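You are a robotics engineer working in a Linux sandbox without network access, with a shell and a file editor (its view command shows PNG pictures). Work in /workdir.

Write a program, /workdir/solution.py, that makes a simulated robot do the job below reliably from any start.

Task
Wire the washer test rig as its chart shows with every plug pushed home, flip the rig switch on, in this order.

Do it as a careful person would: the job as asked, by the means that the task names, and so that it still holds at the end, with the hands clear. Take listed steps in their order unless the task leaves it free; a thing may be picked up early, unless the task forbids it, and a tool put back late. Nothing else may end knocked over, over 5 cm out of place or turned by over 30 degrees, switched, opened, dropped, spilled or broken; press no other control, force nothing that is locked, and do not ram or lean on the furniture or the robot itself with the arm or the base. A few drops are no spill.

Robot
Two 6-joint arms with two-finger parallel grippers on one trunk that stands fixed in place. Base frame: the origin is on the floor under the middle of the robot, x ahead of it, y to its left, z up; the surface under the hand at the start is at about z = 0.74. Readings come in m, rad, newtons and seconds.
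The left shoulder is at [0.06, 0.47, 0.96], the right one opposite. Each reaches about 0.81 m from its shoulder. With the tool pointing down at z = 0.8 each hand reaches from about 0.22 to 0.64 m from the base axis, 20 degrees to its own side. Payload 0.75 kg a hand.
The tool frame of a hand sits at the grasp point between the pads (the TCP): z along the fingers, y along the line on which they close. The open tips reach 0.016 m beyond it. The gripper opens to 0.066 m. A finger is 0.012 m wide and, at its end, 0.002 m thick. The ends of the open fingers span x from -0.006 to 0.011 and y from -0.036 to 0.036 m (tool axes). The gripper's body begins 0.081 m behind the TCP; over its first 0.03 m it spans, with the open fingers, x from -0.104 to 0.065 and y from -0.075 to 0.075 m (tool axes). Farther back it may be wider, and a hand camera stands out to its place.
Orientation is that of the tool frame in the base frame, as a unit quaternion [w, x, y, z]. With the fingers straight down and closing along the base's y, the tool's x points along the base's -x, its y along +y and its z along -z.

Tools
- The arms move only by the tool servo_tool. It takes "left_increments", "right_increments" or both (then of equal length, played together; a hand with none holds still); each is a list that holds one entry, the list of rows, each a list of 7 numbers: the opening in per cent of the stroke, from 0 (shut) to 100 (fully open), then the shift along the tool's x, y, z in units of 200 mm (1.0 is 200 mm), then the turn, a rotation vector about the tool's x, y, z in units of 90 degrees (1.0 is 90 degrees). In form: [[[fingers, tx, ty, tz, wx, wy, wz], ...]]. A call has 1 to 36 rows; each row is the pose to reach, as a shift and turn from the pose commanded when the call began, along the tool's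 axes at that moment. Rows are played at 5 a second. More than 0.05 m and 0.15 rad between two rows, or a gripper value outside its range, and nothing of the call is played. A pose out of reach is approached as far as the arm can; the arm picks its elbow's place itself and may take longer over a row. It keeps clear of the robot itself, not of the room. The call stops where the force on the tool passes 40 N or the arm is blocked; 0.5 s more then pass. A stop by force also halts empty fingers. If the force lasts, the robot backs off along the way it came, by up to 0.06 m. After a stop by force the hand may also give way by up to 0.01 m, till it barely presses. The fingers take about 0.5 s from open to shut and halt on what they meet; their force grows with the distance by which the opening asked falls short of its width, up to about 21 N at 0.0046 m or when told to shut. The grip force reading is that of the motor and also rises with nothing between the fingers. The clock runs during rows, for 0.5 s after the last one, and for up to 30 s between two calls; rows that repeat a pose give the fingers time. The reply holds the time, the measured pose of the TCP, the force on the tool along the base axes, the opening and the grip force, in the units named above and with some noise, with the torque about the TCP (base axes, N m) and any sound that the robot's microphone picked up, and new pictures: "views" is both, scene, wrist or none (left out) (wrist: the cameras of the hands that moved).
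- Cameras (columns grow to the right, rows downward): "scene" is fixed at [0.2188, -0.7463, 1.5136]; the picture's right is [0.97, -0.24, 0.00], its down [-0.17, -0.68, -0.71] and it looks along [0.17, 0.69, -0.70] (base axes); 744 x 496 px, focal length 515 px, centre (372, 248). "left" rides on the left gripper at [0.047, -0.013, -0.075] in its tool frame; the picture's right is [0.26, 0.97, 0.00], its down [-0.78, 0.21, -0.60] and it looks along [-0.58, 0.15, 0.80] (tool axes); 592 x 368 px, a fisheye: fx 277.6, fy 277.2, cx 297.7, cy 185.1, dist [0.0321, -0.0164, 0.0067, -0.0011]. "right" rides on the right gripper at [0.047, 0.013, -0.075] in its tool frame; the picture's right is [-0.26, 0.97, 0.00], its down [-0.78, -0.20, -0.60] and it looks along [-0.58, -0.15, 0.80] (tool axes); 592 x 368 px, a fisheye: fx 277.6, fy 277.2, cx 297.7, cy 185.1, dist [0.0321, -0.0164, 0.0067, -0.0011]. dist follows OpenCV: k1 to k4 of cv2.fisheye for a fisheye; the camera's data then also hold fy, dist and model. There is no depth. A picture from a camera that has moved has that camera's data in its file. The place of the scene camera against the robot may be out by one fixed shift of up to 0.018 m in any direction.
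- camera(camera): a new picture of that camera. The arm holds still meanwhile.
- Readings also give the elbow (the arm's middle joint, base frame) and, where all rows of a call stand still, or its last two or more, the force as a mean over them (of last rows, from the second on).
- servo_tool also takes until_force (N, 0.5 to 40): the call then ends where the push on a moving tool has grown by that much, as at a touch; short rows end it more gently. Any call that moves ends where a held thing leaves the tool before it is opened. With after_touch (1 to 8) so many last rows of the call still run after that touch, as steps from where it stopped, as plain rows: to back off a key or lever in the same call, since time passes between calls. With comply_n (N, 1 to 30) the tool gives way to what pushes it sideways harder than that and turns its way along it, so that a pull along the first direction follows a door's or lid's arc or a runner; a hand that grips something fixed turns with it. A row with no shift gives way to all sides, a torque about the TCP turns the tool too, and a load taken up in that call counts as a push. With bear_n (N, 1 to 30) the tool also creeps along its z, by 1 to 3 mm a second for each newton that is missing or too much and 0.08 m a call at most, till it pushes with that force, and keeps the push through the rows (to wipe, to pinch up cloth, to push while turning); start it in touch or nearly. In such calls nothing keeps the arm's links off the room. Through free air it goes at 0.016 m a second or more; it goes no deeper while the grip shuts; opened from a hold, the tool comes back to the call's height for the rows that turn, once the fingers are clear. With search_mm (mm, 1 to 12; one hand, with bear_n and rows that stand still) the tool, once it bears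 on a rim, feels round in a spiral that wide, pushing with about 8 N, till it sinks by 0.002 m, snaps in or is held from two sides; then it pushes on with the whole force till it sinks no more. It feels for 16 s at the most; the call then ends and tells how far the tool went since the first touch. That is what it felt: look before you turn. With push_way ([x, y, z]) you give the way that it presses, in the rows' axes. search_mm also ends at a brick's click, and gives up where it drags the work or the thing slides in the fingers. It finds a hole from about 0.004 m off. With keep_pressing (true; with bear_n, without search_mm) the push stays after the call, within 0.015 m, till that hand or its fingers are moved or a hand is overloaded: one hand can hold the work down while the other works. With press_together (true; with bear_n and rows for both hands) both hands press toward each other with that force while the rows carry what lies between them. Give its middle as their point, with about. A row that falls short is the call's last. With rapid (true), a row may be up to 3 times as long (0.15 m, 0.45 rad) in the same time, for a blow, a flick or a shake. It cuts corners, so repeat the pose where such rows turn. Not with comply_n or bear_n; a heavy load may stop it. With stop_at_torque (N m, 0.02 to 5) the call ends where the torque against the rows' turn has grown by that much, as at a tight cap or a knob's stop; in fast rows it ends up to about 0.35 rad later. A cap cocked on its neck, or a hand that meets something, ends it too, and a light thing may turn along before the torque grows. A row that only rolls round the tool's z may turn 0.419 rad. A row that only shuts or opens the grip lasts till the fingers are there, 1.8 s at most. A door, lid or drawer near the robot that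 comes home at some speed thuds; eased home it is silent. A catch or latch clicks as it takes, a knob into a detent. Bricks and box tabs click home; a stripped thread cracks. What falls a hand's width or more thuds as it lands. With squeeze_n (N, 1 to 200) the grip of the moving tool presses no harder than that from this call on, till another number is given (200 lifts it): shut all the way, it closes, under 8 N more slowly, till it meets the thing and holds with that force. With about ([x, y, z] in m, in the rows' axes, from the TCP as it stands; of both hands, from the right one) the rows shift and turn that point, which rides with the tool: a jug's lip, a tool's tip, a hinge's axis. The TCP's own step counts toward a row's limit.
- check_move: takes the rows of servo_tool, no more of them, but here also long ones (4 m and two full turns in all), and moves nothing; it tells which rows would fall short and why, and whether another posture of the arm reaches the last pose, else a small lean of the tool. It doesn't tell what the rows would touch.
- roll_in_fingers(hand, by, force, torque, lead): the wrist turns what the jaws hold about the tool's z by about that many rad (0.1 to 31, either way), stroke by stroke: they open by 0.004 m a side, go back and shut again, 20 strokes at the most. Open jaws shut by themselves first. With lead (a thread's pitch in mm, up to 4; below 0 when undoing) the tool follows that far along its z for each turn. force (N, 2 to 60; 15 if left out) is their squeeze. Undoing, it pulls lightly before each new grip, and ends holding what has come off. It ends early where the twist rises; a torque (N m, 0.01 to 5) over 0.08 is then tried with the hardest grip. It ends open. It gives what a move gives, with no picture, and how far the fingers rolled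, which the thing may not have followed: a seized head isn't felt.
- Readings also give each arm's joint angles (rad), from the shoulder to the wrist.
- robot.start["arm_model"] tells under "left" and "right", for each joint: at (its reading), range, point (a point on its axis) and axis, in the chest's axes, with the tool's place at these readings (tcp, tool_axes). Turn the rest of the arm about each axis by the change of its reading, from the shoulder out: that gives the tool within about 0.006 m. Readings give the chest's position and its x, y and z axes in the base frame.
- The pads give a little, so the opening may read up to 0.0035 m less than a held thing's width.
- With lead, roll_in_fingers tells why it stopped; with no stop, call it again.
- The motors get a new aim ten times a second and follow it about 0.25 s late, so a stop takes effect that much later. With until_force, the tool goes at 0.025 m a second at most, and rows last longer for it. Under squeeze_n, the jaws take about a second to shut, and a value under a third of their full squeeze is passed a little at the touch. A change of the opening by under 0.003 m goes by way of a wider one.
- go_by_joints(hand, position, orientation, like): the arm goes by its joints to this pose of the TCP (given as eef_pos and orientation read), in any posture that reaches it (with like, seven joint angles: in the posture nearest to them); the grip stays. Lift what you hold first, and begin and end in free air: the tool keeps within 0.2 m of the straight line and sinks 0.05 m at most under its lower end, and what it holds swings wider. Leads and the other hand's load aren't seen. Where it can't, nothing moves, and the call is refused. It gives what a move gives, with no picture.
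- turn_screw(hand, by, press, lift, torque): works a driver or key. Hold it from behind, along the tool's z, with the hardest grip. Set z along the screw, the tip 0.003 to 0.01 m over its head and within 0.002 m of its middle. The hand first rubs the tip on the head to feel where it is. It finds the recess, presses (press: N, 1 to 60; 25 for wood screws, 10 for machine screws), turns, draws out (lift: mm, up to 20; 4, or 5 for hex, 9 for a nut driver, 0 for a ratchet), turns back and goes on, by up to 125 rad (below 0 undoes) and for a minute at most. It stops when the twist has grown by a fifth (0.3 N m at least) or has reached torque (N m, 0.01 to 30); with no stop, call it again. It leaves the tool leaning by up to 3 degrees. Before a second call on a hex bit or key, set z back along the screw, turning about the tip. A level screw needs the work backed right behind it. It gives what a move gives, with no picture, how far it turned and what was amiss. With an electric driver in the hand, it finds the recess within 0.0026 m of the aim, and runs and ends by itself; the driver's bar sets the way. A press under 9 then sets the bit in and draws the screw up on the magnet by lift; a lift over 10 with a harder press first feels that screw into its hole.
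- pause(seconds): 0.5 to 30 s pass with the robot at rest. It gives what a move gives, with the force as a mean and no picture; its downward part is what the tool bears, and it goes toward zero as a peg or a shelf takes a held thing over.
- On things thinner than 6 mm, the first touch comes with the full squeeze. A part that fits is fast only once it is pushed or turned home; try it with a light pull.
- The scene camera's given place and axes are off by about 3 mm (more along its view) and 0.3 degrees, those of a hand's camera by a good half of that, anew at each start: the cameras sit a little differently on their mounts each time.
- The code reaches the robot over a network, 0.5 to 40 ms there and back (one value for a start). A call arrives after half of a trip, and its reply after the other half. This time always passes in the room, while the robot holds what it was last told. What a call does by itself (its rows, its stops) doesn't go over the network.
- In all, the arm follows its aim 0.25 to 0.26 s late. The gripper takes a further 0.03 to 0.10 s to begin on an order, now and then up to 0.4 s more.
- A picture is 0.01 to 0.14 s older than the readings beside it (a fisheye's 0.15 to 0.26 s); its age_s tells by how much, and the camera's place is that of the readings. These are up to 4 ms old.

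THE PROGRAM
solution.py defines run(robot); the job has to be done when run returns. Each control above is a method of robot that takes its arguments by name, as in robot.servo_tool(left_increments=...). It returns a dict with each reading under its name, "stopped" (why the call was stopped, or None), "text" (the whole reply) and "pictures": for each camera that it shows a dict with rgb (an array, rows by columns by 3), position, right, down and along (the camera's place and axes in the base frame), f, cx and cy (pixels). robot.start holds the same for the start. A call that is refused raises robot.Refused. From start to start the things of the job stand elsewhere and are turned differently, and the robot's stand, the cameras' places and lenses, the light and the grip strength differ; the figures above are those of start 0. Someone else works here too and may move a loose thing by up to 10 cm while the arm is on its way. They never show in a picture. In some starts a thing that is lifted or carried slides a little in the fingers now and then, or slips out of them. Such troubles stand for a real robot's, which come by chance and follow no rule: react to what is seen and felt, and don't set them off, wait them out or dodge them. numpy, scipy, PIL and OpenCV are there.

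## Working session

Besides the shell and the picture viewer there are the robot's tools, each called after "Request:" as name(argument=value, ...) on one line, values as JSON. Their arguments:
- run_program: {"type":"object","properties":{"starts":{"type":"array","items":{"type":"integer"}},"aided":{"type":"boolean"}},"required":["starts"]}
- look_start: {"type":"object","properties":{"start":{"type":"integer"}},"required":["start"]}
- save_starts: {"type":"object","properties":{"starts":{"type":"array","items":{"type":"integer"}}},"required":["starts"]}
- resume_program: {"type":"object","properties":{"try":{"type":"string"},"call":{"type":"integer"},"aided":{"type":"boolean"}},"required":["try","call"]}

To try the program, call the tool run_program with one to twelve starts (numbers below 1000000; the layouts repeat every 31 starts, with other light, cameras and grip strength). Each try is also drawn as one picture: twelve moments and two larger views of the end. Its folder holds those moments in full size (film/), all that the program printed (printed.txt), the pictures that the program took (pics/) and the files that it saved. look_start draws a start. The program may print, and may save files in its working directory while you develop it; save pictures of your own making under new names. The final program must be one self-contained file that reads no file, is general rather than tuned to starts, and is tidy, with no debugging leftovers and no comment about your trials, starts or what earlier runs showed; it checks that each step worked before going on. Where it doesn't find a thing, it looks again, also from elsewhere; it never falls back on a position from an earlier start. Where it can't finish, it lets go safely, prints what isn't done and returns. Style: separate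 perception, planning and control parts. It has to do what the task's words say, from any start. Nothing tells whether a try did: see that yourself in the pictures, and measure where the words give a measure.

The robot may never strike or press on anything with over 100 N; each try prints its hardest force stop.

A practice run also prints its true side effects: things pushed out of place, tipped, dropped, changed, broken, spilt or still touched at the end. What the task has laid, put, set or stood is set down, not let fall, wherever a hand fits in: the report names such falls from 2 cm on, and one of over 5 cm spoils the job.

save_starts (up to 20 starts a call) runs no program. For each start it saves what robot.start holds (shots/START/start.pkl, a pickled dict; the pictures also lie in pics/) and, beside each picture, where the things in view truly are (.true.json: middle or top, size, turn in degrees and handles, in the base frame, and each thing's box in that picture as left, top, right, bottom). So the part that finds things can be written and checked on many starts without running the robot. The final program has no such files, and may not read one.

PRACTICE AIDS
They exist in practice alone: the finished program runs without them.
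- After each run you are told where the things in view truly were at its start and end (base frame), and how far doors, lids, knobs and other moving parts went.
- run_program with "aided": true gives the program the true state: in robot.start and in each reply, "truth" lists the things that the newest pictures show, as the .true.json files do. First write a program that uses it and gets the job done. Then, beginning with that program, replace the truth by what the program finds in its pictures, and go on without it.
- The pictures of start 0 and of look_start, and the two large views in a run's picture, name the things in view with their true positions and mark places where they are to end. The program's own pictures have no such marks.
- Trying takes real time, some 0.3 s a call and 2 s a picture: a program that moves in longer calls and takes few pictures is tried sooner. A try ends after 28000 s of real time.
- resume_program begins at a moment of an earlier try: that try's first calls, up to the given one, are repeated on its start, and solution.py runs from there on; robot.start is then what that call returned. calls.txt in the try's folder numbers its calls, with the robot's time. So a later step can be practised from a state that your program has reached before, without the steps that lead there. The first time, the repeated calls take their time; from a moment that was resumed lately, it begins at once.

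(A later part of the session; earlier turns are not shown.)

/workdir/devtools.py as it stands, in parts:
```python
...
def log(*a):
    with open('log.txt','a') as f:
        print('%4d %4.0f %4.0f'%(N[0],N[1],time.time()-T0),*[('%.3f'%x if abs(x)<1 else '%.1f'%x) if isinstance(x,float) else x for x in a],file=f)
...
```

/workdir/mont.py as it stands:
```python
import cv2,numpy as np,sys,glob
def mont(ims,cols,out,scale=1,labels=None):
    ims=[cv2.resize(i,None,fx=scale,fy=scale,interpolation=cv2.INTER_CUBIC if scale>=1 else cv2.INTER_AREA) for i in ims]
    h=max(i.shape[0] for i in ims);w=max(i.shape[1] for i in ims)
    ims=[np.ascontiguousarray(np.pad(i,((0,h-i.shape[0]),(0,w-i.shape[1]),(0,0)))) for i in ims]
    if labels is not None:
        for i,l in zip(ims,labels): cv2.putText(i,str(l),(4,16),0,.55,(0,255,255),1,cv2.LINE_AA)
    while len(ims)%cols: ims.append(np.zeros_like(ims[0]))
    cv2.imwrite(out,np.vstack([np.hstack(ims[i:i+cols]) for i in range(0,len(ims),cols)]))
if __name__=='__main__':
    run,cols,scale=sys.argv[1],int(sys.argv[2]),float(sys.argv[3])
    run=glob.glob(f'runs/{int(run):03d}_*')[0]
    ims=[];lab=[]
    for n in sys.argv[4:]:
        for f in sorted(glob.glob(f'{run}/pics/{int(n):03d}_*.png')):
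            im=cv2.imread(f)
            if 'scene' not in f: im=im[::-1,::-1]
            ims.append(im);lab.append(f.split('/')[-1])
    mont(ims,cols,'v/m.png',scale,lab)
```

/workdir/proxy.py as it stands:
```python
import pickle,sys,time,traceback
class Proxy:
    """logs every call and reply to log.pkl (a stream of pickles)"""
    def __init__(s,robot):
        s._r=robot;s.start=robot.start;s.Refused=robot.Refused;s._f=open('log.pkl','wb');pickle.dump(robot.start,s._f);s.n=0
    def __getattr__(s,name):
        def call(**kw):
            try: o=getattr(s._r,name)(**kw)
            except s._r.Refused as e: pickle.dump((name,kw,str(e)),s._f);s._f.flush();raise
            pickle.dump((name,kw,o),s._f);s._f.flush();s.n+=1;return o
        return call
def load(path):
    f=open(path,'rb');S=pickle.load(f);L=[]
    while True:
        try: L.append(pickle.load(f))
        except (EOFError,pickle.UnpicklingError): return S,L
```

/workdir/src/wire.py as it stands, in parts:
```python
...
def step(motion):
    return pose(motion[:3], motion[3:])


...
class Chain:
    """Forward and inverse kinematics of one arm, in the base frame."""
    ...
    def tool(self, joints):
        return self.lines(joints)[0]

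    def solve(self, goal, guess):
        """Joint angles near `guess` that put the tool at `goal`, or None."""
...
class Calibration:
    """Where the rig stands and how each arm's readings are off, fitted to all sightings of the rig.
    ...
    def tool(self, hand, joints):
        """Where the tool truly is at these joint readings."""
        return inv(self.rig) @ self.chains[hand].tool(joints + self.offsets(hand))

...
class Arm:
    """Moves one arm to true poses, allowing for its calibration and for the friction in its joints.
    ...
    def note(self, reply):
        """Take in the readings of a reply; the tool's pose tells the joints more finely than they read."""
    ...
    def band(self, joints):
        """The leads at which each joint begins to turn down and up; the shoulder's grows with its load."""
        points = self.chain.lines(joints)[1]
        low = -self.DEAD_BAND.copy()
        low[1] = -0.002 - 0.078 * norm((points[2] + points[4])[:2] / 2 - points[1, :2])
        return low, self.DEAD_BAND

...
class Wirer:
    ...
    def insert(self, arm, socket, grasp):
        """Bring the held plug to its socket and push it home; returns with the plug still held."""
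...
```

```bash
cd /workdir; cut -c1-150 runs/011_start3/log.txt | awk '!/ near | feed | push /' | head -150; grep -A32 'wire BLUE A' runs/011_start3/log.txt | cut -c1-150
```

```text
   4   12   18 chart 6 6
  13   38   54 wire ORANGE HEAT SENSOR [ -72.3 -388.2    7.9] 9.2
  14   40   57   seen [ -71.9 -388.1    7.6] 8.3 fit 0.921 up 1.000 marks 4
  14   40   57   plan right 3.4 15 0.004 12 [-0.  -0.3  0. ]
  15   43   60   seen [ -72.5 -387.8    8.3] 8.8 fit 0.974 up 1.000 marks 3
  16   44   62   above 0.392 room 0.006 0.006
  18   46   63   down [0.7 0.2 0.1] [-5.6 -0.6  3.5]
  19   48   65   shut 0.019
  20   52   79   held 0.816 [  1.8   2.7  -1.   -1.9  -3.2 -24.9] marks 3
  35   69  106   seated HEAT SENSOR 0.895 [  0.8  -0.3  -0.9 -11.3  -5.2  -1.4]
  35   69  106 wire ORANGE E [-116.9 -101.4    7.9] 8.6
  36   72  111   seen [-116.8  -98.4    7.7] -15.6 fit 1.0 up 1.000 marks 15
  36   72  112   plan right 0.050 25 0 0 [-0.  -0.1  0. ]
  37   75  116   seen [-117.2  -98.3    8.5] -16.4 fit 0.934 up 1.000 marks 11
  39   78  119   above 0.415 room 0.006 0.006
  41   80  122   down [0.2 0.6 0.8] [-4.6 -4.7  4.4]
  42   81  124   shut 0.019
  43   84  134   held 0.827 [ -0.5   2.4   0.6 -12.7  19.2   7.4] marks 7
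  63  106  171   seated E 0.934 [ -0.6   0.4  -0.7  16.4 -35.5 -18. ]
  63  106  171 wire BLUE A [-86.3  53.9   7.2] 1.9
  65  115  178   seen [-86.1  53.3   6.7] 2.4 fit 0.961 up 1.000 marks 7
  65  115  178   plan left 0.050 25 0 0 [-0.   0.1  0. ]
  66  117  181   seen [-86.7  53.4   7.8] 2.0 fit 0.974 up 1.000 marks 7
  67  119  182   above 0.743 room 0.006 0.006
  69  121  184   down [ 0.3 -0.4  1.2] [-4.9  9.6  2.7]
  70  123  186   shut 0.019
  71  126  197   held 0.787 [ -0.9  -1.2   1.4   5.1 -13.9   9.4] marks 9
  87  144  235   seated A 1.0 [-0.5 -0.7 -0.3  3.9 -5.   7.4]
  87  144  235 wire GREEN INLET VALVE [-91.  384.7   6.8] -8.4
  88  147  239   seen [-91.3 381.7   7.1] -6.3 fit 0.974 up 1.000 marks 5
  88  147  239   plan left 1.8 25 0 12 [-0.   0.3  0. ]
  89  150  242   seen [-91.3 381.8   7.6] -7.3 fit 0.987 up 1.000 marks 5
  90  151  243   above 0.295 room 0.006 0.006
  92  154  245   down [ 0.7 -0.4 -0. ] [-4.8  1.5  4.6]
  93  155  247   shut 0.019
  94  159  258   held 0.773 [  0.1  -1.    1.   -2.  -25.9  -2.7] marks 3
 108  175  286   seated INLET VALVE 0.947 [ -0.   -0.5  -0.8  10.3 -19.4   7.8]
 108  175  286 wire PURPLE C [-118.5  -35.6    7.3] 3.0
 110  182  295   seen [-118.   -36.     7.1] 2.1 fit 0.947 up 0.999 marks 13
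 110  182  295   plan right 0.050 25 0 0 [-0.  0.  0.]
 111  184  299   seen [-118.8  -35.5    8.1] 3.3 fit 0.961 up 1.000 marks 7
 112  186  301   above 0.797 room 0.006 0.006
 115  189  306   down [ 0.8  0.9 -1.3] [-2.7 -1.2  3. ]
 116  190  309   shut 0.019
 117  194  317   held 0.547 [  3.4   1.2  -2.4  -7.3 -83.1  -9.9] marks 5
 132  210  349 STOPPED stopped in row 3 (right hand): the force on the tool passed its limit at 40 N (the readings are from after the stop); the comma
 145  225  375   seated C 0.079 [  3.5   0.6  -0.1   0.   -2.5 -11.6]
 149  242  392 wire GREEN D [-127.4   94.2    6.9] -6.3
 151  249  401   seen [-127.2   93.8    7.1] -5.9 fit 0.842 up 1.000 marks 14
 151  249  401   plan right 0.418 25 0 0 [-0. -0.  0.]
 153  259  411   seen [-127.9   93.6    8.3] -6.6 fit 0.711 up 1.000 marks 9
 155  262  416   above 0.641 room 0.006 0.001
 157  264  423 TEXT heard: thud
 158  265  425   down [-0.4  6.1 11.2] [-0.4 12.9 22.3]
 159  266  428 TROUBLE the fingers didn't get down beside the GREEN plug
 159  266  428 wire YELLOW F [ -84.1 -147.9    7.7] -11.4
 160  269  432   seen [ -84.4 -147.8    8.4] -11.6 fit 1.0 up 0.999 marks 7
 160  269  432   plan right 0.050 25 0 0 [-0.  -0.1  0. ]
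 161  272  436   seen [ -83.6 -147.8    7.8] -10.9 fit 0.908 up 1.000 marks 8
 162  274  438   above 1.3 room 0.006 0.006
 164  276  441   down [0.3 1.  0.3] [-5.1 -3.8  3.7]
 165  278  444   shut 0.019
 166  281  451   held 0.773 [ 1.3  3.   1.  -4.9 -9.4 -1.3] marks 5
 182  299  484   seated F 0.908 [ -0.7   0.3  -0.4  11.2 -26.9  -9.3]
 182  299  484 wire YELLOW LEVEL SWITCH [-118.5 -324.1    8.2] -10.2
 183  302  488   seen [-113.7 -319.1    7.9] -45.7 fit 0.974 up 1.000 marks 9
 183  302  488   plan right 0.050 25 0 0 [-0.  -0.2  0. ]
 184  305  493   seen [-113.6 -318.9    8.6] -45.9 fit 0.816 up 1.000 marks 3
 185  307  495   above 0.684 room 0.001 0.006
 187  309  501   down [0.7 0.9 0.5] [-3.5 -1.3  3.9]
 188  311  505   shut 0.019
 189  315  520   held 0.827 [ 3.4  2.2 -0.3 -7.9 24.2  9.6] marks 5
 204  332  553   seated LEVEL SWITCH 0.934 [ -0.3   0.1  -0.8   4.4 -25.7  -6. ]
 204  332  554 wire PURPLE MOTOR [ -95.8 -434.1    7.7] -14.0
 205  335  558   seen [ -95.2 -433.3    7.2] -14.0 fit 1.0 up 1.000 marks 4
 205  335  558   plan right 3.5 15 0.004 -12 [-0.  -0.4  0. ]
 206  338  562   seen [ -95.3 -433.3    7. ] -14.7 fit 0.921 up 1.000 marks 0
 207  340  563   above 1.1 room 0.006 0.006
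 209  342  565   down [ 0.1  0.2 -0.1] [-4.3 -0.8  3.7]
 210  343  567   shut 0.019
 211  347  574   held 0.880 [  4.4   2.2   0.7   5.3  -4.6 -15. ] marks 2
 227  365  605   seated MOTOR 0.868 [ 0.7 -0.1 -1.4  1.1 -7.4 -5.1]
 227  365  605 wire BLUE DRAIN PUMP [-97.3 457.4   7.2] 3.1
 229  370  610   seen [-97.8 453.    7.3] 1.6 fit 0.987 up 1.000 marks 5
 229  370  610   plan left 2.7 15 0.004 12 [-0.   0.4  0. ]
 230  372  615   seen [-97.3 452.9   7.9] 0.529 fit 0.974 up 1.000 marks 0
 231  374  617   above 0.782 room 0.006 0.006
 234  376  621   down [ 0.5 -0.1  0.2] [-0.6  0.4 -4.5]
 235  378  625   shut 0.019
 236  381  634   held 0.789 [ -1.7  -0.3   1.7   5.1 -22.3  -3.7] marks 3
 252  399  668   seated DRAIN PUMP 0.947 [ -1.1  -0.7  -1.   -0.5 -18.3   8.5]
 252  399  668 wire GREEN D [-127.9   93.6    8.3] -6.6
 253  402  674   seen [-125.6   86.4    7.9] -0.861 fit 0.842 up 1.000 marks 14
 253  402  674   plan right 0.096 25 0 0 [-0. -0.  0.]
 255  412  687   seen [-125.4   86.3    7.9] -0.843 fit 0.868 up 1.000 marks 6
 257  415  691   above 0.986 room 0.006 0.006
 259  416  693   down [-0.3 -0.  -0.7] [ -5.5 -10.7   3.4]
 260  418  697   shut 0.019
 261  422  711   held 0.613 [  0.3   2.9   1.    1.4 -18.7  12.7] marks 4
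 276  438  776 TEXT heard: pop
 278  441  786   seated D 0.789 [-0.7 -1.1  0.7 36.4 27.8 47.6]
 278  441  786 wire RED B [-90.7 165.2   8.1] 20.6
 280  449  799   seen [-90.7 165.1   8. ] 19.5 fit 0.711 up 1.000 marks 10
 280  449  799   plan left 0.064 25 0 0 [-0.   0.1  0. ]
 281  451  802   seen [-90.1 165.5   7.6] 20.2 fit 0.803 up 1.000 marks 7
 282  453  805   above 0.928 room 0.001 0.006
 284  455  812 STOPPED stopped in row 3 (left hand): the force on the tool passed its limit at 40 N (the readings are from after the stop); the comman
 285  456  815   down [-0.4 -0.9  2.3] [ 2.6 -4.7  0.1]
 286  458  821   shut 0.019
 287  462  836   held 0.787 [  6.    0.2   0.5  -1.8 -19.9  15.8] marks 6
 304  482  882   seated B 0.947 [  0.3  -0.4  -0.8  -4.5 -10.6  -2.4]
 304  482  882 wire RED DOOR LOCK [-114.8  316.7    7.4] 1.6
 305  485  886   seen [-116.3  279.     7.5] 53.2 fit 0.933 up 1.000 marks 8
 305  485  886   plan left 0.050 25 0 0 [-0.   0.2  0. ]
 306  488  890   seen [-117.6  278.6    8.6] 59.1 fit 0.539 up 1.000 marks 5
 307  490  893   above 1.2 room 0.002 0.001
 309  492  900   down [ 0.6 -0.5  0.4] [ 1.1 -2.2  4. ]
 310  494  905   shut 0.019
 311  498  921   held 0.760 [  1.8   0.8  -0.3   0.4  12.6 -12.9] marks 6
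 327  517  958   seated DOOR LOCK 0.947 [  0.   -0.6  -1.2   3.6 -28.4   6.4]
 327  517  958 wire PURPLE C [-28.2  24.   12.7] 5.0
 329  525  966   seen [-26.2  22.9   9.3] 4.6 fit 0.816 up 0.998 marks 5
 329  525  966   plan right 2.7 30 0 12 [-0.  0.  0.]
 330  528  970   seen [-29.3  23.5  13.4] 4.5 fit 0.724 up 0.994 marks 1
 333  531  973   above 2.3 room 0.006 0.006
 335  533  975   down [0.6 0.7 0. ] [-6.7 -7.7  3.6]
 336  535  978   shut 0.019
 337  537  986   held 0.760 [  -0.8    3.6    0.5    1.9 -144.8    8.1] marks 3
 355  557 1039   seated C 0.868 [ 0.1 -0.1 -0.5 -1.7  4.4  2.7]
 361  565 1047    flip [ 18.1 -58.7  95.2] [-8.1 -7.   0. ] []
 362  566 1048    flip [ 19.9 -58.8  94.7] [-10.2  -8.9   1.4] []
 363  567 1050    flip [ 22.9 -57.5  95.2] [-10.3  -7.8   0.8] []
 364  568 1052 TEXT heard: click
 364  568 1052    flip [ 28.5 -59.6  94.7] [-8.9 -7.6  0.6] ['heard: click']
 365  569 1052    flip [ 31.1 -59.5  95. ] [-10.   -7.5   1.3] []
  63  106  171 wire BLUE A [-86.3  53.9   7.2] 1.9
  65  115  178   seen [-86.1  53.3   6.7] 2.4 fit 0.961 up 1.000 marks 7
  65  115  178   plan left 0.050 25 0 0 [-0.   0.1  0. ]
  66  117  181   seen [-86.7  53.4   7.8] 2.0 fit 0.974 up 1.000 marks 7
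  67  119  182   above 0.743 room 0.006 0.006
  69  121  184   down [ 0.3 -0.4  1.2] [-4.9  9.6  2.7]
  70  123  186   shut 0.019
  71  126  197   held 0.787 [ -0.9  -1.2   1.4   5.1 -13.9   9.4] marks 9
  73  128  204    near [-3.8  0.6  0.4]
  74  128  206    feed [-1.1  0.2  1.9] [-5.3  6.8  2.4]
  75  129  209    feed [ 0.3 -0.2  0.2] [-8.1  8.6  2. ]
  76  130  211    feed [ 1.4 -0.6  0.2] [-10.4  11.1   2.1]
  77  132  213    feed [ 2.4 -0.8  0.3] [-13.1  14.    3.7]
  78  133  216    push [  4.1 109.   46.3] [-11.7  10.9   4.8] True False
  79  134  219    push [  5.7 109.2  46. ] [-15.7  15.4   5.9] True False
  80  135  221    push [  6.3 109.   45.6] [-18.3  16.    6.7] True False
  81  136  222    push [  6.8 108.8  45.5] [-20.1  17.6   6.7] True False
  82  137  224    push [  7.7 108.8  45.3] [-21.   19.3   7.4] True False
  83  138  226    push [  9.  109.   45.3] [-19.7  17.    8.3] True False
  84  140  228    push [ 11.2 109.   45.6] [-21.7  18.8   7.5] True True
  87  144  235   seated A 1.0 [-0.5 -0.7 -0.3  3.9 -5.   7.4]
  87  144  235 wire GREEN INLET VALVE [-91.  384.7   6.8] -8.4
  88  147  239   seen [-91.3 381.7   7.1] -6.3 fit 0.974 up 1.000 marks 5
  88  147  239   plan left 1.8 25 0 12 [-0.   0.3  0. ]
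  89  150  242   seen [-91.3 381.8   7.6] -7.3 fit 0.987 up 1.000 marks 5
  90  151  243   above 0.295 room 0.006 0.006
  92  154  245   down [ 0.7 -0.4 -0. ] [-4.8  1.5  4.6]
  93  155  247   shut 0.019
  94  159  258   held 0.773 [  0.1  -1.    1.   -2.  -25.9  -2.7] marks 3
  96  161  262    near [-4.5  0.  -0.1]
  97  162  264    feed [ 0.  -1.  -0.9] [-7.2  4.6  1.9]
  98  163  266    feed [ 1.3 -1.1 -0.4] [-7.8  3.8  2.1]
  99  164  268    feed [ 2.5 -0.7 -0.6] [-10.8   5.4   4.6]
```

View /workdir/runs/011_start3/crops.jpg

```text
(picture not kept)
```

View /workdir/runs/011_start3/film.png

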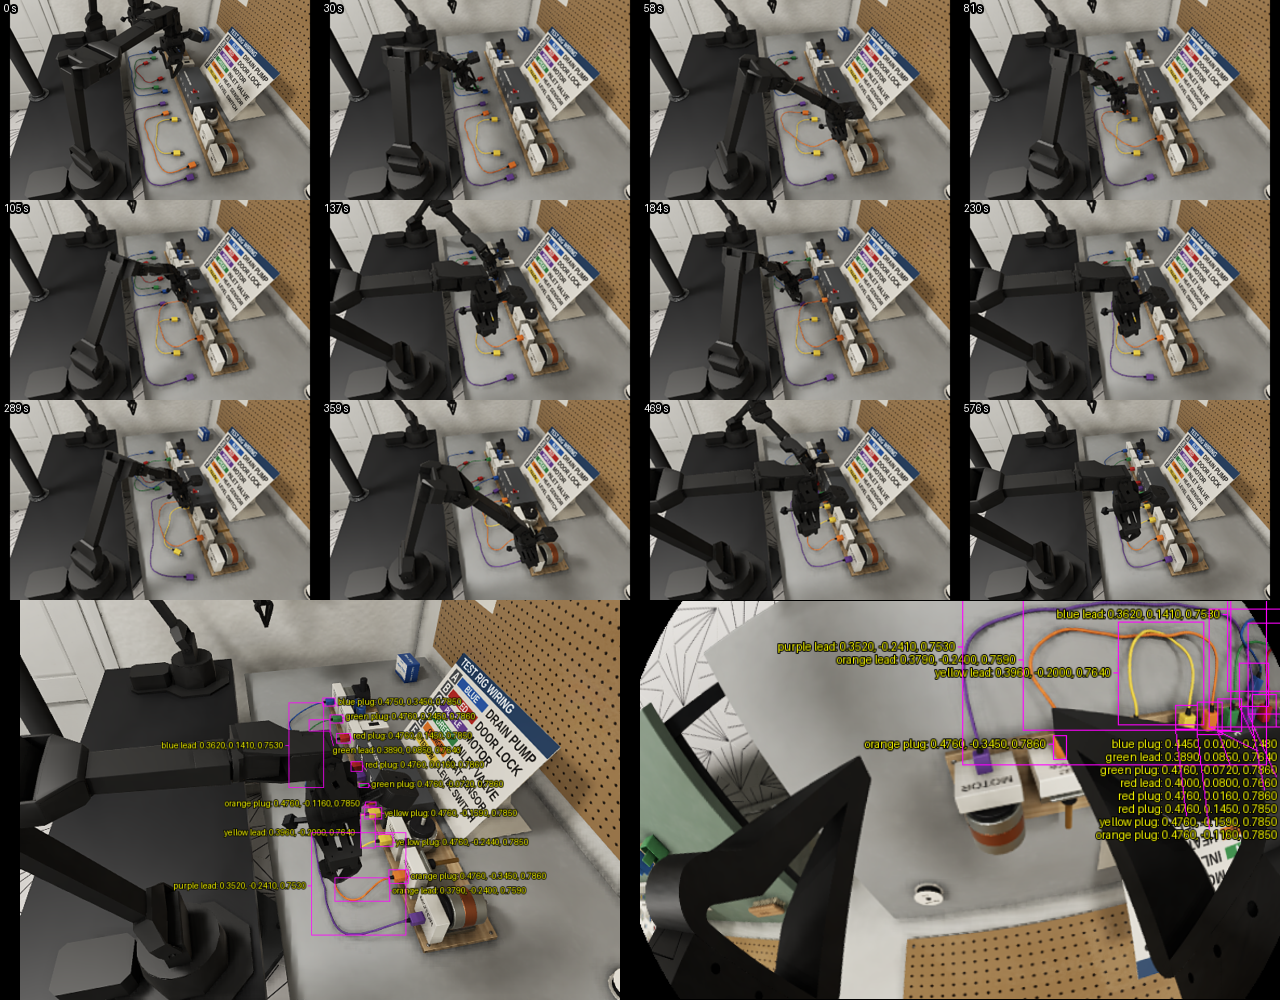

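```bash
cd /workdir; awk '$1>=117 && $1<=145 || $1>=261 && $1<=278 || $1>=35 && $1<=63 || $1>=337 && $1<=355' runs/011_start3/log.txt | cut -c1-130; ls runs/011_start3/pics | grep png | tr '\n' ' '
```

```text
  35   69  106   seated HEAT SENSOR 0.895 [  0.8  -0.3  -0.9 -11.3  -5.2  -1.4]
  35   69  106 wire ORANGE E [-116.9 -101.4    7.9] 8.6
  36   72  111   seen [-116.8  -98.4    7.7] -15.6 fit 1.0 up 1.000 marks 15
  36   72  112   plan right 0.050 25 0 0 [-0.  -0.1  0. ]
  37   75  116   seen [-117.2  -98.3    8.5] -16.4 fit 0.934 up 1.000 marks 11
  39   78  119   above 0.415 room 0.006 0.006
  41   80  122   down [0.2 0.6 0.8] [-4.6 -4.7  4.4]
  42   81  124   shut 0.019
  43   84  134   held 0.827 [ -0.5   2.4   0.6 -12.7  19.2   7.4] marks 7
  45   86  138    near [-5.3 -1.  -1.2]
  46   87  139    near [-1.6  0.8  0. ]
  47   88  142    near [-2.  -0.2  1.3]
  48   89  144    near [-1.4 -0.7 -1. ]
  49   90  145    near [-1.4  1.2  0.9]
  50   91  147    feed [ 0.5 -0.4  0.2] [-5.1 -5.2  3.5]
  51   92  149    feed [ 1.3 -0.1  0. ] [-8.5 -6.6  3.3]
  52   93  150    feed [ 2.8  0.3 -0.2] [-11.4  -8.5   4.3]
  53   94  152    push [  3.3 -65.7  45.9] [-12.1  -9.1   4.6] True False
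  54   95  154    push [  5.3 -65.8  45.9] [-11.2  -8.    5. ] True False
  55   96  155    push [  6.  -65.5  45.8] [-14.1 -10.1   5.6] True False
  56   98  157    push [  6.5 -65.6  45.5] [-15.3 -11.4   7. ] True False
  57   99  159    push [  7.6 -65.5  45.1] [-18.4 -12.    8. ] True False
  58  100  160    push [  8.1 -65.5  44.9] [-18.5 -11.3   9.5] True False
  59  101  162    push [  9.3 -65.6  44.6] [-20.8 -13.2   8.8] True False
  60  102  164    push [ 11.6 -65.4  44.6] [-18.4 -10.7   8.9] True True
  63  106  171   seated E 0.934 [ -0.6   0.4  -0.7  16.4 -35.5 -18. ]
  63  106  171 wire BLUE A [-86.3  53.9   7.2] 1.9
 117  194  317   held 0.547 [  3.4   1.2  -2.4  -7.3 -83.1  -9.9] marks 5
 119  196  321    near [-3.8 -0.4 -0.3]
 120  197  323    feed [ 0.1 -0.8 -0.6] [-8.9 -9.9  1.1]
 121  198  324    feed [ 2.3 -0.6 -0.5] [ -8.4 -10.1   1.6]
 122  199  326    feed [ 2.7  0.3 -0.1] [-10.2 -10.2   1.4]
 123  200  328    push [ 3.  23.  45.6] [-10.2  -9.7   2.1] True False
 124  201  330    push [ 3.1 23.2 44.9] [-16.6 -14.7   5. ] True False
 125  202  333    push [ 3.2 23.3 44.3] [-16.8 -15.5   4.3] True False
 126  203  335    push [ 3.4 23.2 43.7] [-20.5 -18.1   6.2] True False
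 127  204  337    push [ 3.5 23.3 42.8] [-22.5 -19.4   6.2] True False
 128  206  339    push [ 3.7 23.4 42. ] [-23.7 -20.1   6.5] True False
 129  207  342    push [ 3.5 23.8 41. ] [-26.5 -21.7   8.3] True False
 130  208  345    push [ 4.1 24.2 38.7] [-28.5 -22.7   8.8] True False
 131  209  348    push [ 4.4 23.9 37.3] [-29.3 -25.1   7.9] True False
 132  210  349 STOPPED stopped in row 3 (right hand): the force on the tool passed its limit at 40 N (the readings are from after 
 132  210  349    push [ 3.6 24.1 34.9] [5.1 7.1 0.1] False False
 133  211  351    push [ 3.5 24.  35.1] [-4.9 -6.8 -0.6] True False
 134  212  353    push [ 3.7 23.7 35.9] [-10.5 -11.6   0.1] True False
 135  213  354    push [ 3.9 23.6 36.6] [-15.2 -15.8   1.2] True False
 136  215  356    push [ 3.9 27.1 38.2] [-16.5 -14.1   1. ] True False
 137  216  358    push [ 3.8 28.5 38. ] [-17.6 -13.5   1.6] True False
 138  217  360    push [ 4.  30.  37.8] [-18.8 -16.2   2.1] True False
 139  218  362    push [ 4.1 31.  37.3] [-20.5 -15.6   2.6] True False
 140  219  365    push [ 3.9 32.4 36.7] [-21.5 -15.9   1.3] True False
 141  220  367    push [ 4.3 33.1 36.4] [-20.3 -12.8   2.7] True False
 142  222  369    push [ 4.2 33.6 36.2] [-23.8 -16.    2.7] True False
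 145  225  375   seated C 0.079 [  3.5   0.6  -0.1   0.   -2.5 -11.6]
 261  422  711   held 0.613 [  0.3   2.9   1.    1.4 -18.7  12.7] marks 4
 263  424  720    near [-4.7  2.6 -0.3]
 264  425  724    near [-3.2  0.8 -0. ]
 265  426  729    near [-3.9  0.3 -0.6]
 266  427  733    feed [-0.8 -0.7 -2.4] [-8.5 -2.4  2.1]
 267  428  736    feed [ 0.6 -1.1 -2.5] [-10.3  -5.2   2.7]
 268  429  740    feed [ 1.1 -0.6 -2.3] [-13.7  -5.8   4.7]
 269  430  745    feed [ 4.1 -0.4 -1.8] [-12.6  -6.2   3.4]
 270  431  750    push [  6.  -22.4  44.5] [-10.9  -3.9   3.2] True False
 271  432  755    push [  6.4 -22.3  44.2] [-14.4  -6.2   3.4] True False
 272  434  761    push [  7.5 -22.3  44.5] [-17.   -7.    4.9] True False
 273  435  766    push [  8.2 -22.   44.3] [-18.5  -8.9   6.2] True False
 274  436  770    push [  9.4 -21.8  44.3] [-18.7  -7.5   6.3] True False
 275  437  773    push [ 12.2 -21.7  44.5] [-18.8  -7.8   6.9] True True
 276  438  776 TEXT heard: pop
 278  441  786   seated D 0.789 [-0.7 -1.1  0.7 36.4 27.8 47.6]
 278  441  786 wire RED B [-90.7 165.2   8.1] 20.6
 337  537  986   held 0.760 [  -0.8    3.6    0.5    1.9 -144.8    8.1] marks 3
 339  540  994    near [-2.9 -0.7  0.9]
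 340  541  996    near [-3.1 -1.2 -1.5]
 341  542 1000    near [-2.1  1.7  2.8]
 342  542 1003    near [-4.6 -2.6 -3.6]
 343  543 1007    near [-0.2  0.6  1.2]
 344  544 1009    feed [0.3 0.4 0.6] [-7.1 -6.3  2.2]
 345  545 1012    feed [1.2 0.5 0.3] [-11.4 -12.8   2. ]
 346  546 1014    feed [3.3 0.4 0. ] [-10.1  -8.4   5.3]
 347  548 1018    push [ 5.9 22.3 45.9] [-16.7 -17.1   6.2] True False
 348  549 1020    push [ 6.4 22.5 46. ] [-16.9 -17.    6. ] True False
 349  550 1022    push [ 7.1 22.5 45.7] [-20.  -19.2   6.9] True False
 350  551 1025    push [ 7.6 22.8 45.7] [-21.9 -20.4   7.1] True False
 351  552 1027    push [ 8.1 22.8 45.5] [-23.2 -21.2   8.3] True False
 352  553 1030    push [11.4 22.9 45.5] [-21.7 -21.    7.8] True True
 355  557 1039   seated C 0.868 [ 0.1 -0.1 -0.5 -1.7  4.4  2.7]
000_left.png 000_right.png 000_scene.png 002_left.png 003_left.png 005_left.png 006_left.png 008_left.png 009_left.png 012_right.png 013_right.png 015_right.png 016_right.png 018_right.png 019_right.png 020_right.png 027_right.png 045_right.png 047_right.png 048_right.png 056_right.png 080_right.png 082_left.png 084_left.png 090_left.png 108_left.png 109_left.png 111_left.png 117_left.png 133_left.png 135_right.png 136_right.png 143_right.png 174_right.png 177_left.png 179_right.png 182_left.png 184_right.png 192_right.png 193_right.png 199_right.png 216_right.png 217_right.png 218_right.png 224_right.png 240_right.png 241_right.png 242_right.png 248_right.png 265_right.png 267_left.png 268_left.png 275_left.png 291_left.png 293_left.png 295_right.png 301_right.png 319_right.png 322_left.png 323_left.png 329_left.png 347_left.png 348_left.png 349_left.png 354_left.png 371_left.png 373_right.png 375_right.png 382_right.png 401_right.png 402_right.png 413_right.png 
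```

```bash
cd /workdir; python3 mont.py 11 3 1 87 117 151 153 253 255 261 278 280 281 287 305
```

```text
(no output)
```

View /workdir/v/m.png

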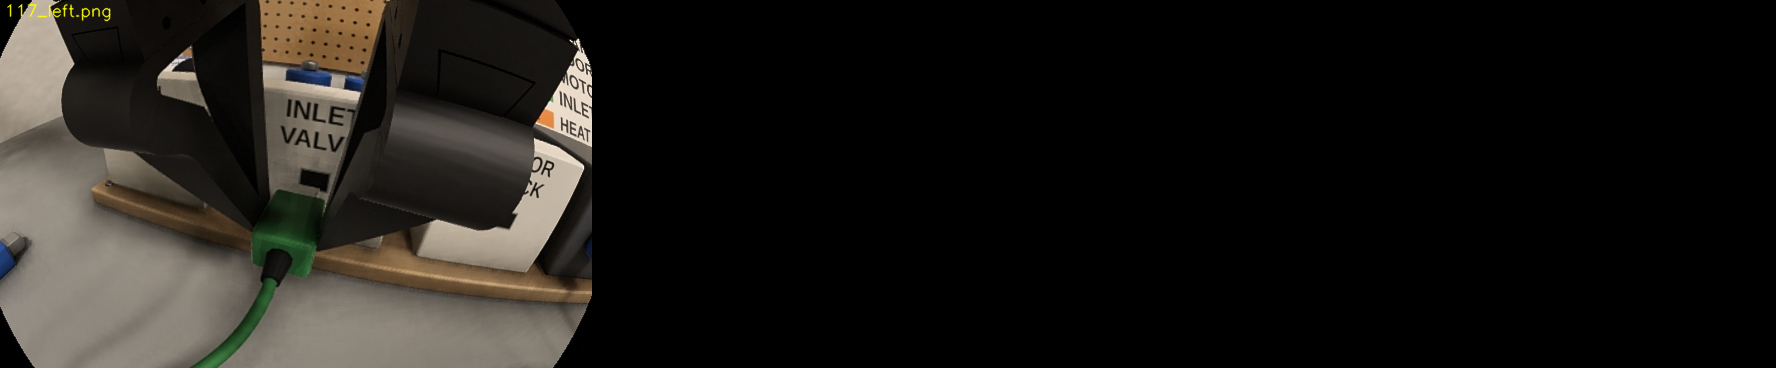

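```bash
cd /workdir; cat > vw.py <<'E'
import sys,glob,pickle,numpy as np
from mont import mont
from proxy import load
run=glob.glob(f'runs/*{sys.argv[1]}')[0] if 'start' in sys.argv[1] else glob.glob(f'runs/{int(sys.argv[1]):03d}_*')[0]
S,L=load(run+'/log.pkl');ims=[];lab=[]
for n in sys.argv[4:]:
    for h,p in L[int(n)-1][2]['pictures'].items():
        im=np.clip(255*(p['rgb'][...,::-1]/255.)**.75,0,255).astype(np.uint8)
        ims.append(im if h=='scene' else im[::-1,::-1]);lab.append(f'{n} {h}')
mont(ims,int(sys.argv[2]),'v/m.png',float(sys.argv[3]),lab)
E
python3 vw.py 11 3 1 87 117 151 153 253 255 261 278 280 281 287 305
```

```text
(no output)
```

View /workdir/v/m.png

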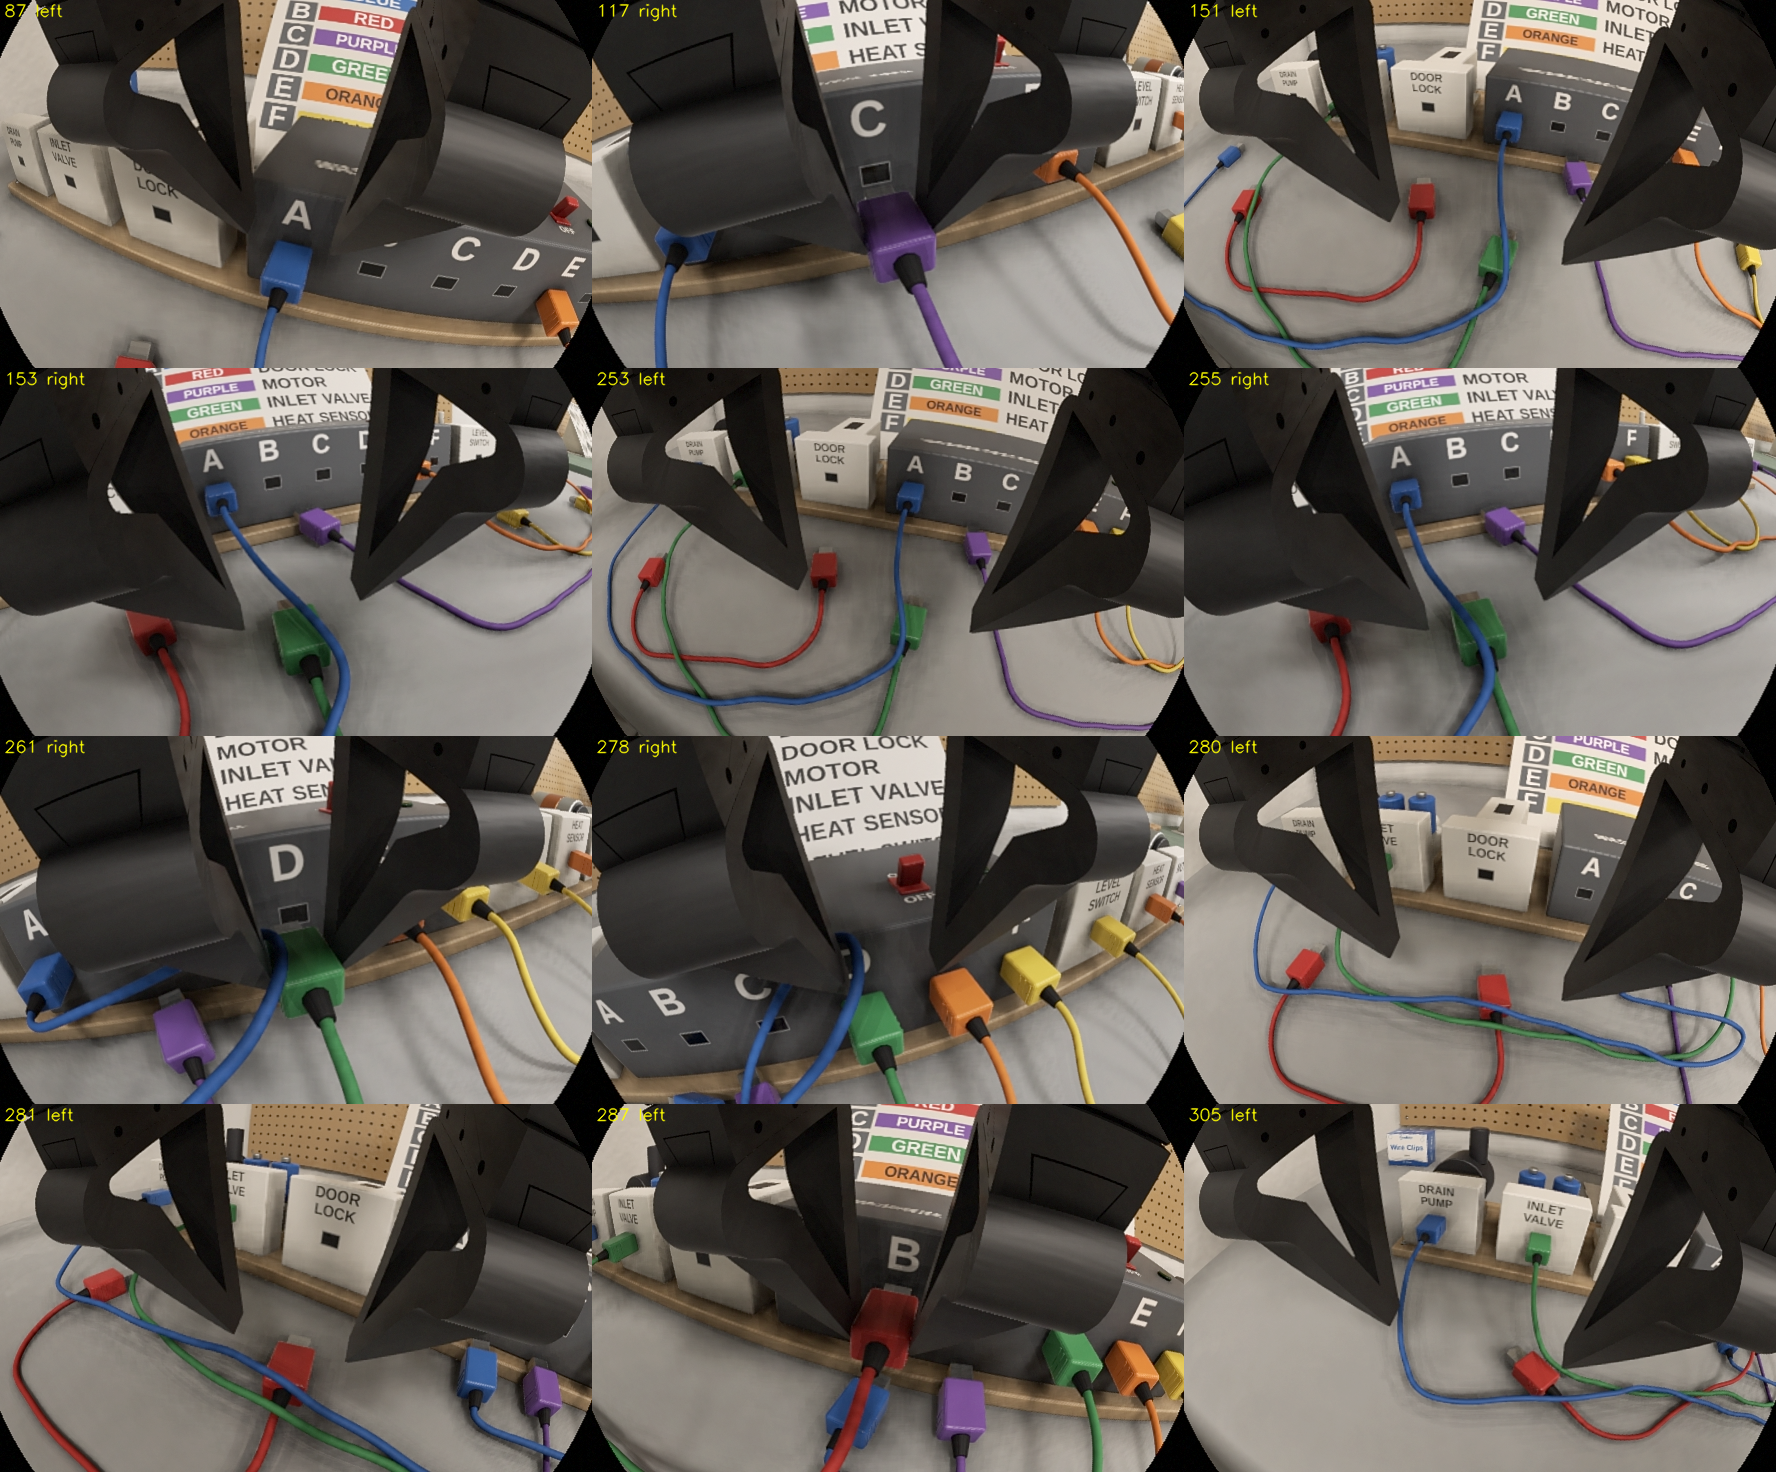

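```bash
cd /workdir; cat > an14.py <<'E'
import sys;sys.path.insert(0,'src')
from wire import *
from proxy import load
np.set_printoptions(suppress=True,linewidth=220,precision=1)
S,L=load(sys.argv[1]+'/log.pkl');h=sys.argv[2];a0,a1=int(sys.argv[3]),int(sys.argv[4])
class R: start=S
cal=Calibration({h:Chain(S,h) for h in ('left','right')});A=Arm(R,h,cal);ch=A.chain
cmd=ch.tool(A.joints);D=[]
for i,(name,kw,o) in enumerate(L):
    if h+'_increments' not in kw: continue
    rows=kw[h+'_increments'][0];r=np.array(rows[-1][1:])*([.2]*3+[np.pi/2]*3);q0=A.joints
    cmd=cmd@step(r);A.note(o)
    if o['stopped']: cmd=ch.tool(A.joints);continue
    aim=ch.solve(cmd,A.joints)
    if a0<=i+1<=a1: print(i+1,len(rows),'lead',(aim-A.joints)*1000,'moved',(A.joints-q0)*1000,'low2 %.0f'%(A.band(A.joints)[0][1]*1000))
E
python3 an14.py runs/011_start3 right 328 347;python3 an14.py runs/011_start3 right 160 192; echo; python3 an14.py runs/011_start3 left 286 292; python3 an14.py runs/011_start3 left 305 318
```

```text
329 19 lead [ 8.9  8.7  1.7 -5.5 -9.8  5.2] moved [  870.4  1223.8 -1068.5  -195.1  -164.7   944.8] low2 -33
330 7 lead [  8.8 -30.6  11.   -9.8  -7.4   9.1] moved [   9.   -45.3  357.1 -373.9 -565.6   59.2] low2 -31
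331 3 lead [ 3.1 10.8 -9.  -5.8 -0.1  0.8] moved [ -6.6  53.7 -34.4  -7.2 -15.8   8.9] low2 -32
332 2 lead [  3.3 -33.5  -1.6  -9.7   0.4   2.1] moved [ -0.6  -1.  -15.2  13.1  12.1 -15.6] low2 -32
333 2 lead [  3.2 -31.7   9.7  -0.9  -8.1  -0.2] moved [ -0.1  -2.5   8.3 -23.3  -1.8  16. ] low2 -32
334 3 lead [ 0.9  9.4 -1.  -3.5 -4.6  2.9] moved [ -4.8  37.6 -31.8  20.7 -14.2 -21.6] low2 -32
335 2 lead [  2.6   7.7   3.2 -16.3  -3.7  15.7] moved [ -7.8  18.4 -18.1  -0.1  -1.    0.2] low2 -32
336 4 lead [  5.    3.8   7.9 -19.7  -3.3  19.2] moved [-2.4  3.9 -4.7  3.4 -0.4 -3.5] low2 -32
337 10 lead [  1.2  12.2 -13.    4.9   6.5  -8.8] moved [ 53.1 -19.2 -81.8 -38.1 249.3 284.7] low2 -33
338 3 lead [  0.4  10.7 -12.3   2.4   9.9  -3.3] moved [ -56.7   48.7 -145.   228.2  115.2 -222. ] low2 -34
339 2 lead [  4.    8.6  -2.6 -10.6  -0.6   3.7] moved [ -7.2   4.2 -16.9   5.1  10.7 -10.2] low2 -34
340 2 lead [ 7.   6.7  6.5 -5.2 -7.1  4.1] moved [  4.    2.2   7.8 -17.9  -7.6  10.5] low2 -34
341 2 lead [  1.1 -34.6  -1.6  -0.6  -7.1  -1.3] moved [-1.8 -3.9 -8.  11.6 -1.  -7.7] low2 -34
342 2 lead [ 1.3 14.  -5.  -3.9  1.6 -1. ] moved [-1.9  1.8 15.4  3.1 -2.1 -1. ] low2 -34
343 2 lead [  2.2  12.2 -10.8  -5.6   1.1  -0.9] moved [ -0.6   4.  -20.8  -6.6   3.9   0.2] low2 -34
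344 2 lead [ 0.1 11.7 -8.8  2.6  0.2 -6.1] moved [-1.   3.3 -5.2  1.9  3.7 -0.3] low2 -34
345 2 lead [-0.6 11.1 -7.1 -2.2 -4.  -6.1] moved [ -2.3   5.4 -11.1   6.5   7.7  -5. ] low2 -34
346 2 lead [ -0.5   6.8   1.5  -5.6 -18.8  -4.1] moved [ -3.    9.  -18.1   3.4  12.9  -7.1] low2 -34
347 3 lead [  1.    8.2  -2.   -5.9 -12.9   0.2] moved [-4.3  3.7 -6.6  1.9 -1.8 -9.1] low2 -34
160 13 lead [-0.7 -2.8  0.5  3.5  0.2 -0.3] moved [-374.6 -745.5 1009.1  233.5 -384.  -545. ] low2 -22
161 7 lead [ 3.9 26.9 -2.   4.9  0.5 -8.3] moved [  65.4  186.1   10.5 -487.8 -149.6  693.2] low2 -24
162 3 lead [ -1.7  26.3 -11.2   3.1   0.8  -4.5] moved [-23.9  58.9 -20.7 -44.5 -50.8   9.7] low2 -25
163 3 lead [  1.   25.9 -14.3  -2.4   8.2  12. ] moved [-15.1  33.9  -5.8 -22.5 -28.1   7.3] low2 -25
164 2 lead [ -1.1  24.9 -11.9   0.8   6.4   1.5] moved [ -0.9  17.7 -12.  -21.4  -0.7  36.5] low2 -25
165 4 lead [-1.3 21.2 -2.8 -3.2 -0.7  1.3] moved [ 0.2  3.7 -9.1  4.   7.2  0.3] low2 -25
166 12 lead [-3.6 20.2 -3.2 -2.8 -2.4 -2.7] moved [ -43.6    8.2 -205.4  212.8   62.  -464.4] low2 -27
167 2 lead [ -2.5 -16.8   3.9  -1.2  -2.6  -4.1] moved [-20.7  -3.2   6.4  22.1 -25.  -39.6] low2 -27
168 2 lead [-0.5 18.9 -5.3 -2.5  5.   0.9] moved [ -4.2   9.  -14.5   6.    4.7 -12.8] low2 -27
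169 2 lead [-2.1 20.1 -8.  -2.3  6.  -1. ] moved [-2.7  2.4 -8.1  5.5  4.2 -6.8] low2 -27
170 2 lead [-1.3 19.3 -7.3 -1.8  6.3  0.7] moved [-4.   4.3 -7.6  3.   1.4 -8.3] low2 -27
171 2 lead [ -3.5  21.2 -10.3  -3.6   5.4  -1.3] moved [-1.   1.6 -3.9  5.2  2.6 -4.7] low2 -28
172 3 lead [ -4.9  21.8 -11.7  -4.    4.2  -3.6] moved [-1.8  3.  -5.5  3.8  2.8 -4.4] low2 -28
173 3 lead [ -6.   23.5 -14.3  -5.    3.3  -4.7] moved [-1.8  1.9 -4.6  4.3  3.2 -5.4] low2 -28
174 3 lead [ -6.   21.8 -11.2  -5.3   0.5  -5.9] moved [ -3.1   5.4 -10.4   3.6   5.   -5.2] low2 -28
175 3 lead [ -7.6  23.8 -14.   -7.8  -1.6  -2. ] moved [ -1.4   1.7  -4.5   5.8   4.4 -10.3] low2 -28
176 3 lead [ -9.8  24.7 -15.6  -9.1  -4.3  -6.4] moved [-0.8  2.9 -5.6  4.6  5.  -1.8] low2 -28
177 3 lead [-12.1  24.4 -16.6  -9.9  -7.1  -9.1] moved [-0.6  4.1 -6.5  4.   5.2 -3.7] low2 -28
178 3 lead [-14.2  26.6 -20.  -10.1  -8.2 -10.7] moved [-0.8  1.6 -4.1  3.5  3.6 -4.6] low2 -28
179 3 lead [-12.   25.  -17.9 -10.3  -5.9  -7.4] moved [-5.1  5.3 -9.6  3.5  0.1 -9.5] low2 -28
180 3 lead [ 0.2  6.9 -0.1  3.6  1.6 -5.5] moved [ 1.8 -0.   0.8 -8.9  0.5  9.5] low2 -28
181 3 lead [ 0.4  6.6 -0.2 -3.6  1.6 -1.7] moved [-0.1  0.3  0.1  7.2 -0.  -3.8] low2 -28
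182 5 lead [  5.  -15.7  -2.2  -0.2   8.5   0.7] moved [  29.  -120.4   53.6   33.    70.5  -21.5] low2 -27
183 10 lead [  2.2  -3.8  -1.8 -25.6  12.2  20.2] moved [-369.8 -576.3  761.   330.9 -137.5 -587.4] low2 -13
184 13 lead [  1.3  22.8 -11.9  -2.2  16.9   1.3] moved [ 215.1  359.4 -156.9 -646.6   80.1 1552.9] low2 -19
185 3 lead [ -2.8  22.9   3.1 -16.    9.2  13. ] moved [-35.3  63.2  -0.2 -60.4 -55.1  56.2] low2 -20
186 3 lead [  0.9  19.9  -6.7 -11.3   9.7  13.6] moved [-19.7  42.8  -4.4 -68.9 -30.3  52.4] low2 -20
187 2 lead [ -0.9  20.3  -4.6 -10.7   8.9  16. ] moved [ -2.7  16.5  -2.8 -22.  -12.   20.1] low2 -20
188 4 lead [  0.6  20.   -2.7 -10.9   9.5  16. ] moved [-1.5  0.3 -1.9  0.3 -0.6 -0. ] low2 -20
189 18 lead [-1.5 16.7 -4.  -4.9  9.1  2.6] moved [  69.6   43.4 -313.5  273.6 -111.  -996.1] low2 -24
190 2 lead [ -2.4 -16.1   6.5 -14.4   1.9  14.6] moved [ -1.4 -10.8  19.6 -50.4 -14.4  52.4] low2 -23
191 2 lead [-2.8 18.4 -9.  -3.4  5.9 -0.4] moved [ -4.1   7.   -4.2 -10.9  -7.8   7.3] low2 -24
192 3 lead [ -2.8  19.3 -10.   -0.5  12.7  -1.4] moved [ -6.5   5.3 -16.2  24.3   5.  -31.7] low2 -24

286 4 lead [-3.6 17.6  1.7  1.  -0.8  4.3] moved [-0.7 -0.4  3.6  0.6 -3.8  0.3] low2 -30
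287 14 lead [ -6.   34.3 -13.7   7.    1.9  -4.5] moved [   0.5  155.5 -497.4  150.1  143.1 -543.3] low2 -34
288 2 lead [ -5.9  33.3 -11.    5.9   0.5  -3.7] moved [ -8.5  22.  -21.5  34.3  10.1 -43.3] low2 -34
289 2 lead [-6.5 30.7 -7.   4.9 -2.3 -3.1] moved [-2.4  5.9 -9.9  1.7  4.  -5. ] low2 -34
290 3 lead [ -6.   33.5 -12.5   5.6  -0.7  -3.8] moved [-7.1  3.6 -8.3  2.8  1.7 -9.2] low2 -34
291 2 lead [ -6.6  32.  -11.9   6.4   1.1  -4.6] moved [-2.4  6.2 -9.9  1.   1.4 -4.4] low2 -34
292 2 lead [ -8.3  32.2 -11.8   4.   -1.1  -3.4] moved [-1.2  4.5 -9.4  4.2  5.4 -6.4] low2 -34
305 12 lead [ -4.2  11.3   7.9 -10.5 -14.4  11.5] moved [-233.4 -774.5 1254.9  152.1 -432.5 -195. ] low2 -17
306 12 lead [-0.  36.7 -6.7 -5.6  0.6  1.7] moved [ 176.1  427.8 -392.  -300.7  300.5 1289.8] low2 -26
307 3 lead [-4.7 38.1 -8.1  0.6 -2.4  7.1] moved [-25.5  51.8 -19.3  12.    3.3  63.3] low2 -27
308 3 lead [-3.2 39.9  6.  -7.  -8.6  7.3] moved [-12.7  22.8   3.2 -10.3 -32.2  14.8] low2 -27
309 2 lead [-2.5 41.5  5.5 -7.2 -5.4  6.6] moved [ -5.1  11.9   5.6  -9.8 -18.6   5.9] low2 -27
310 4 lead [-2.6 41.3  4.7 -4.9 -5.   8.3] moved [ 0.1  0.2  0.8 -2.3 -0.4 -1.7] low2 -27
311 20 lead [ -5.7  39.1 -11.1 -12.2  -0.   11.2] moved [  -46.8    -8.3  -151.9   -13.   -283.8 -1050.9] low2 -28
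312 2 lead [ -5.2  36.8  -7.9 -20.2  -2.3  15.4] moved [ -4.1   8.4 -20.5 -23.7   6.9  36.9] low2 -28
313 2 lead [ -2.9  35.7  -4.7 -20.5  -9.5  15.3] moved [ -5.    2.4  -6.7   0.2   0.2 -14.1] low2 -28
314 2 lead [ -5.9  39.1 -14.9  -5.8  -2.6   5.7] moved [-1.2  3.4 -0.3 -3.1 -0.4  2. ] low2 -28
315 3 lead [ -5.7  38.3 -11.3  -4.4   0.2   5. ] moved [ -3.5   4.3 -10.5   1.8  -1.2  -5.9] low2 -28
316 2 lead [ -6.8  39.4 -14.3  -4.3   2.3   3.3] moved [-2.   2.4 -3.9  3.1 -0.5 -4.9] low2 -28
317 2 lead [ -8.4  40.7 -16.5  -3.3   1.    0.2] moved [-1.6  2.2 -4.8  2.3  3.  -3.4] low2 -28
318 3 lead [ -7.4  40.  -13.4 -13.6  -2.6   9.9] moved [ -4.2   4.3 -10.2  13.4   5.3 -16.1] low2 -29
```

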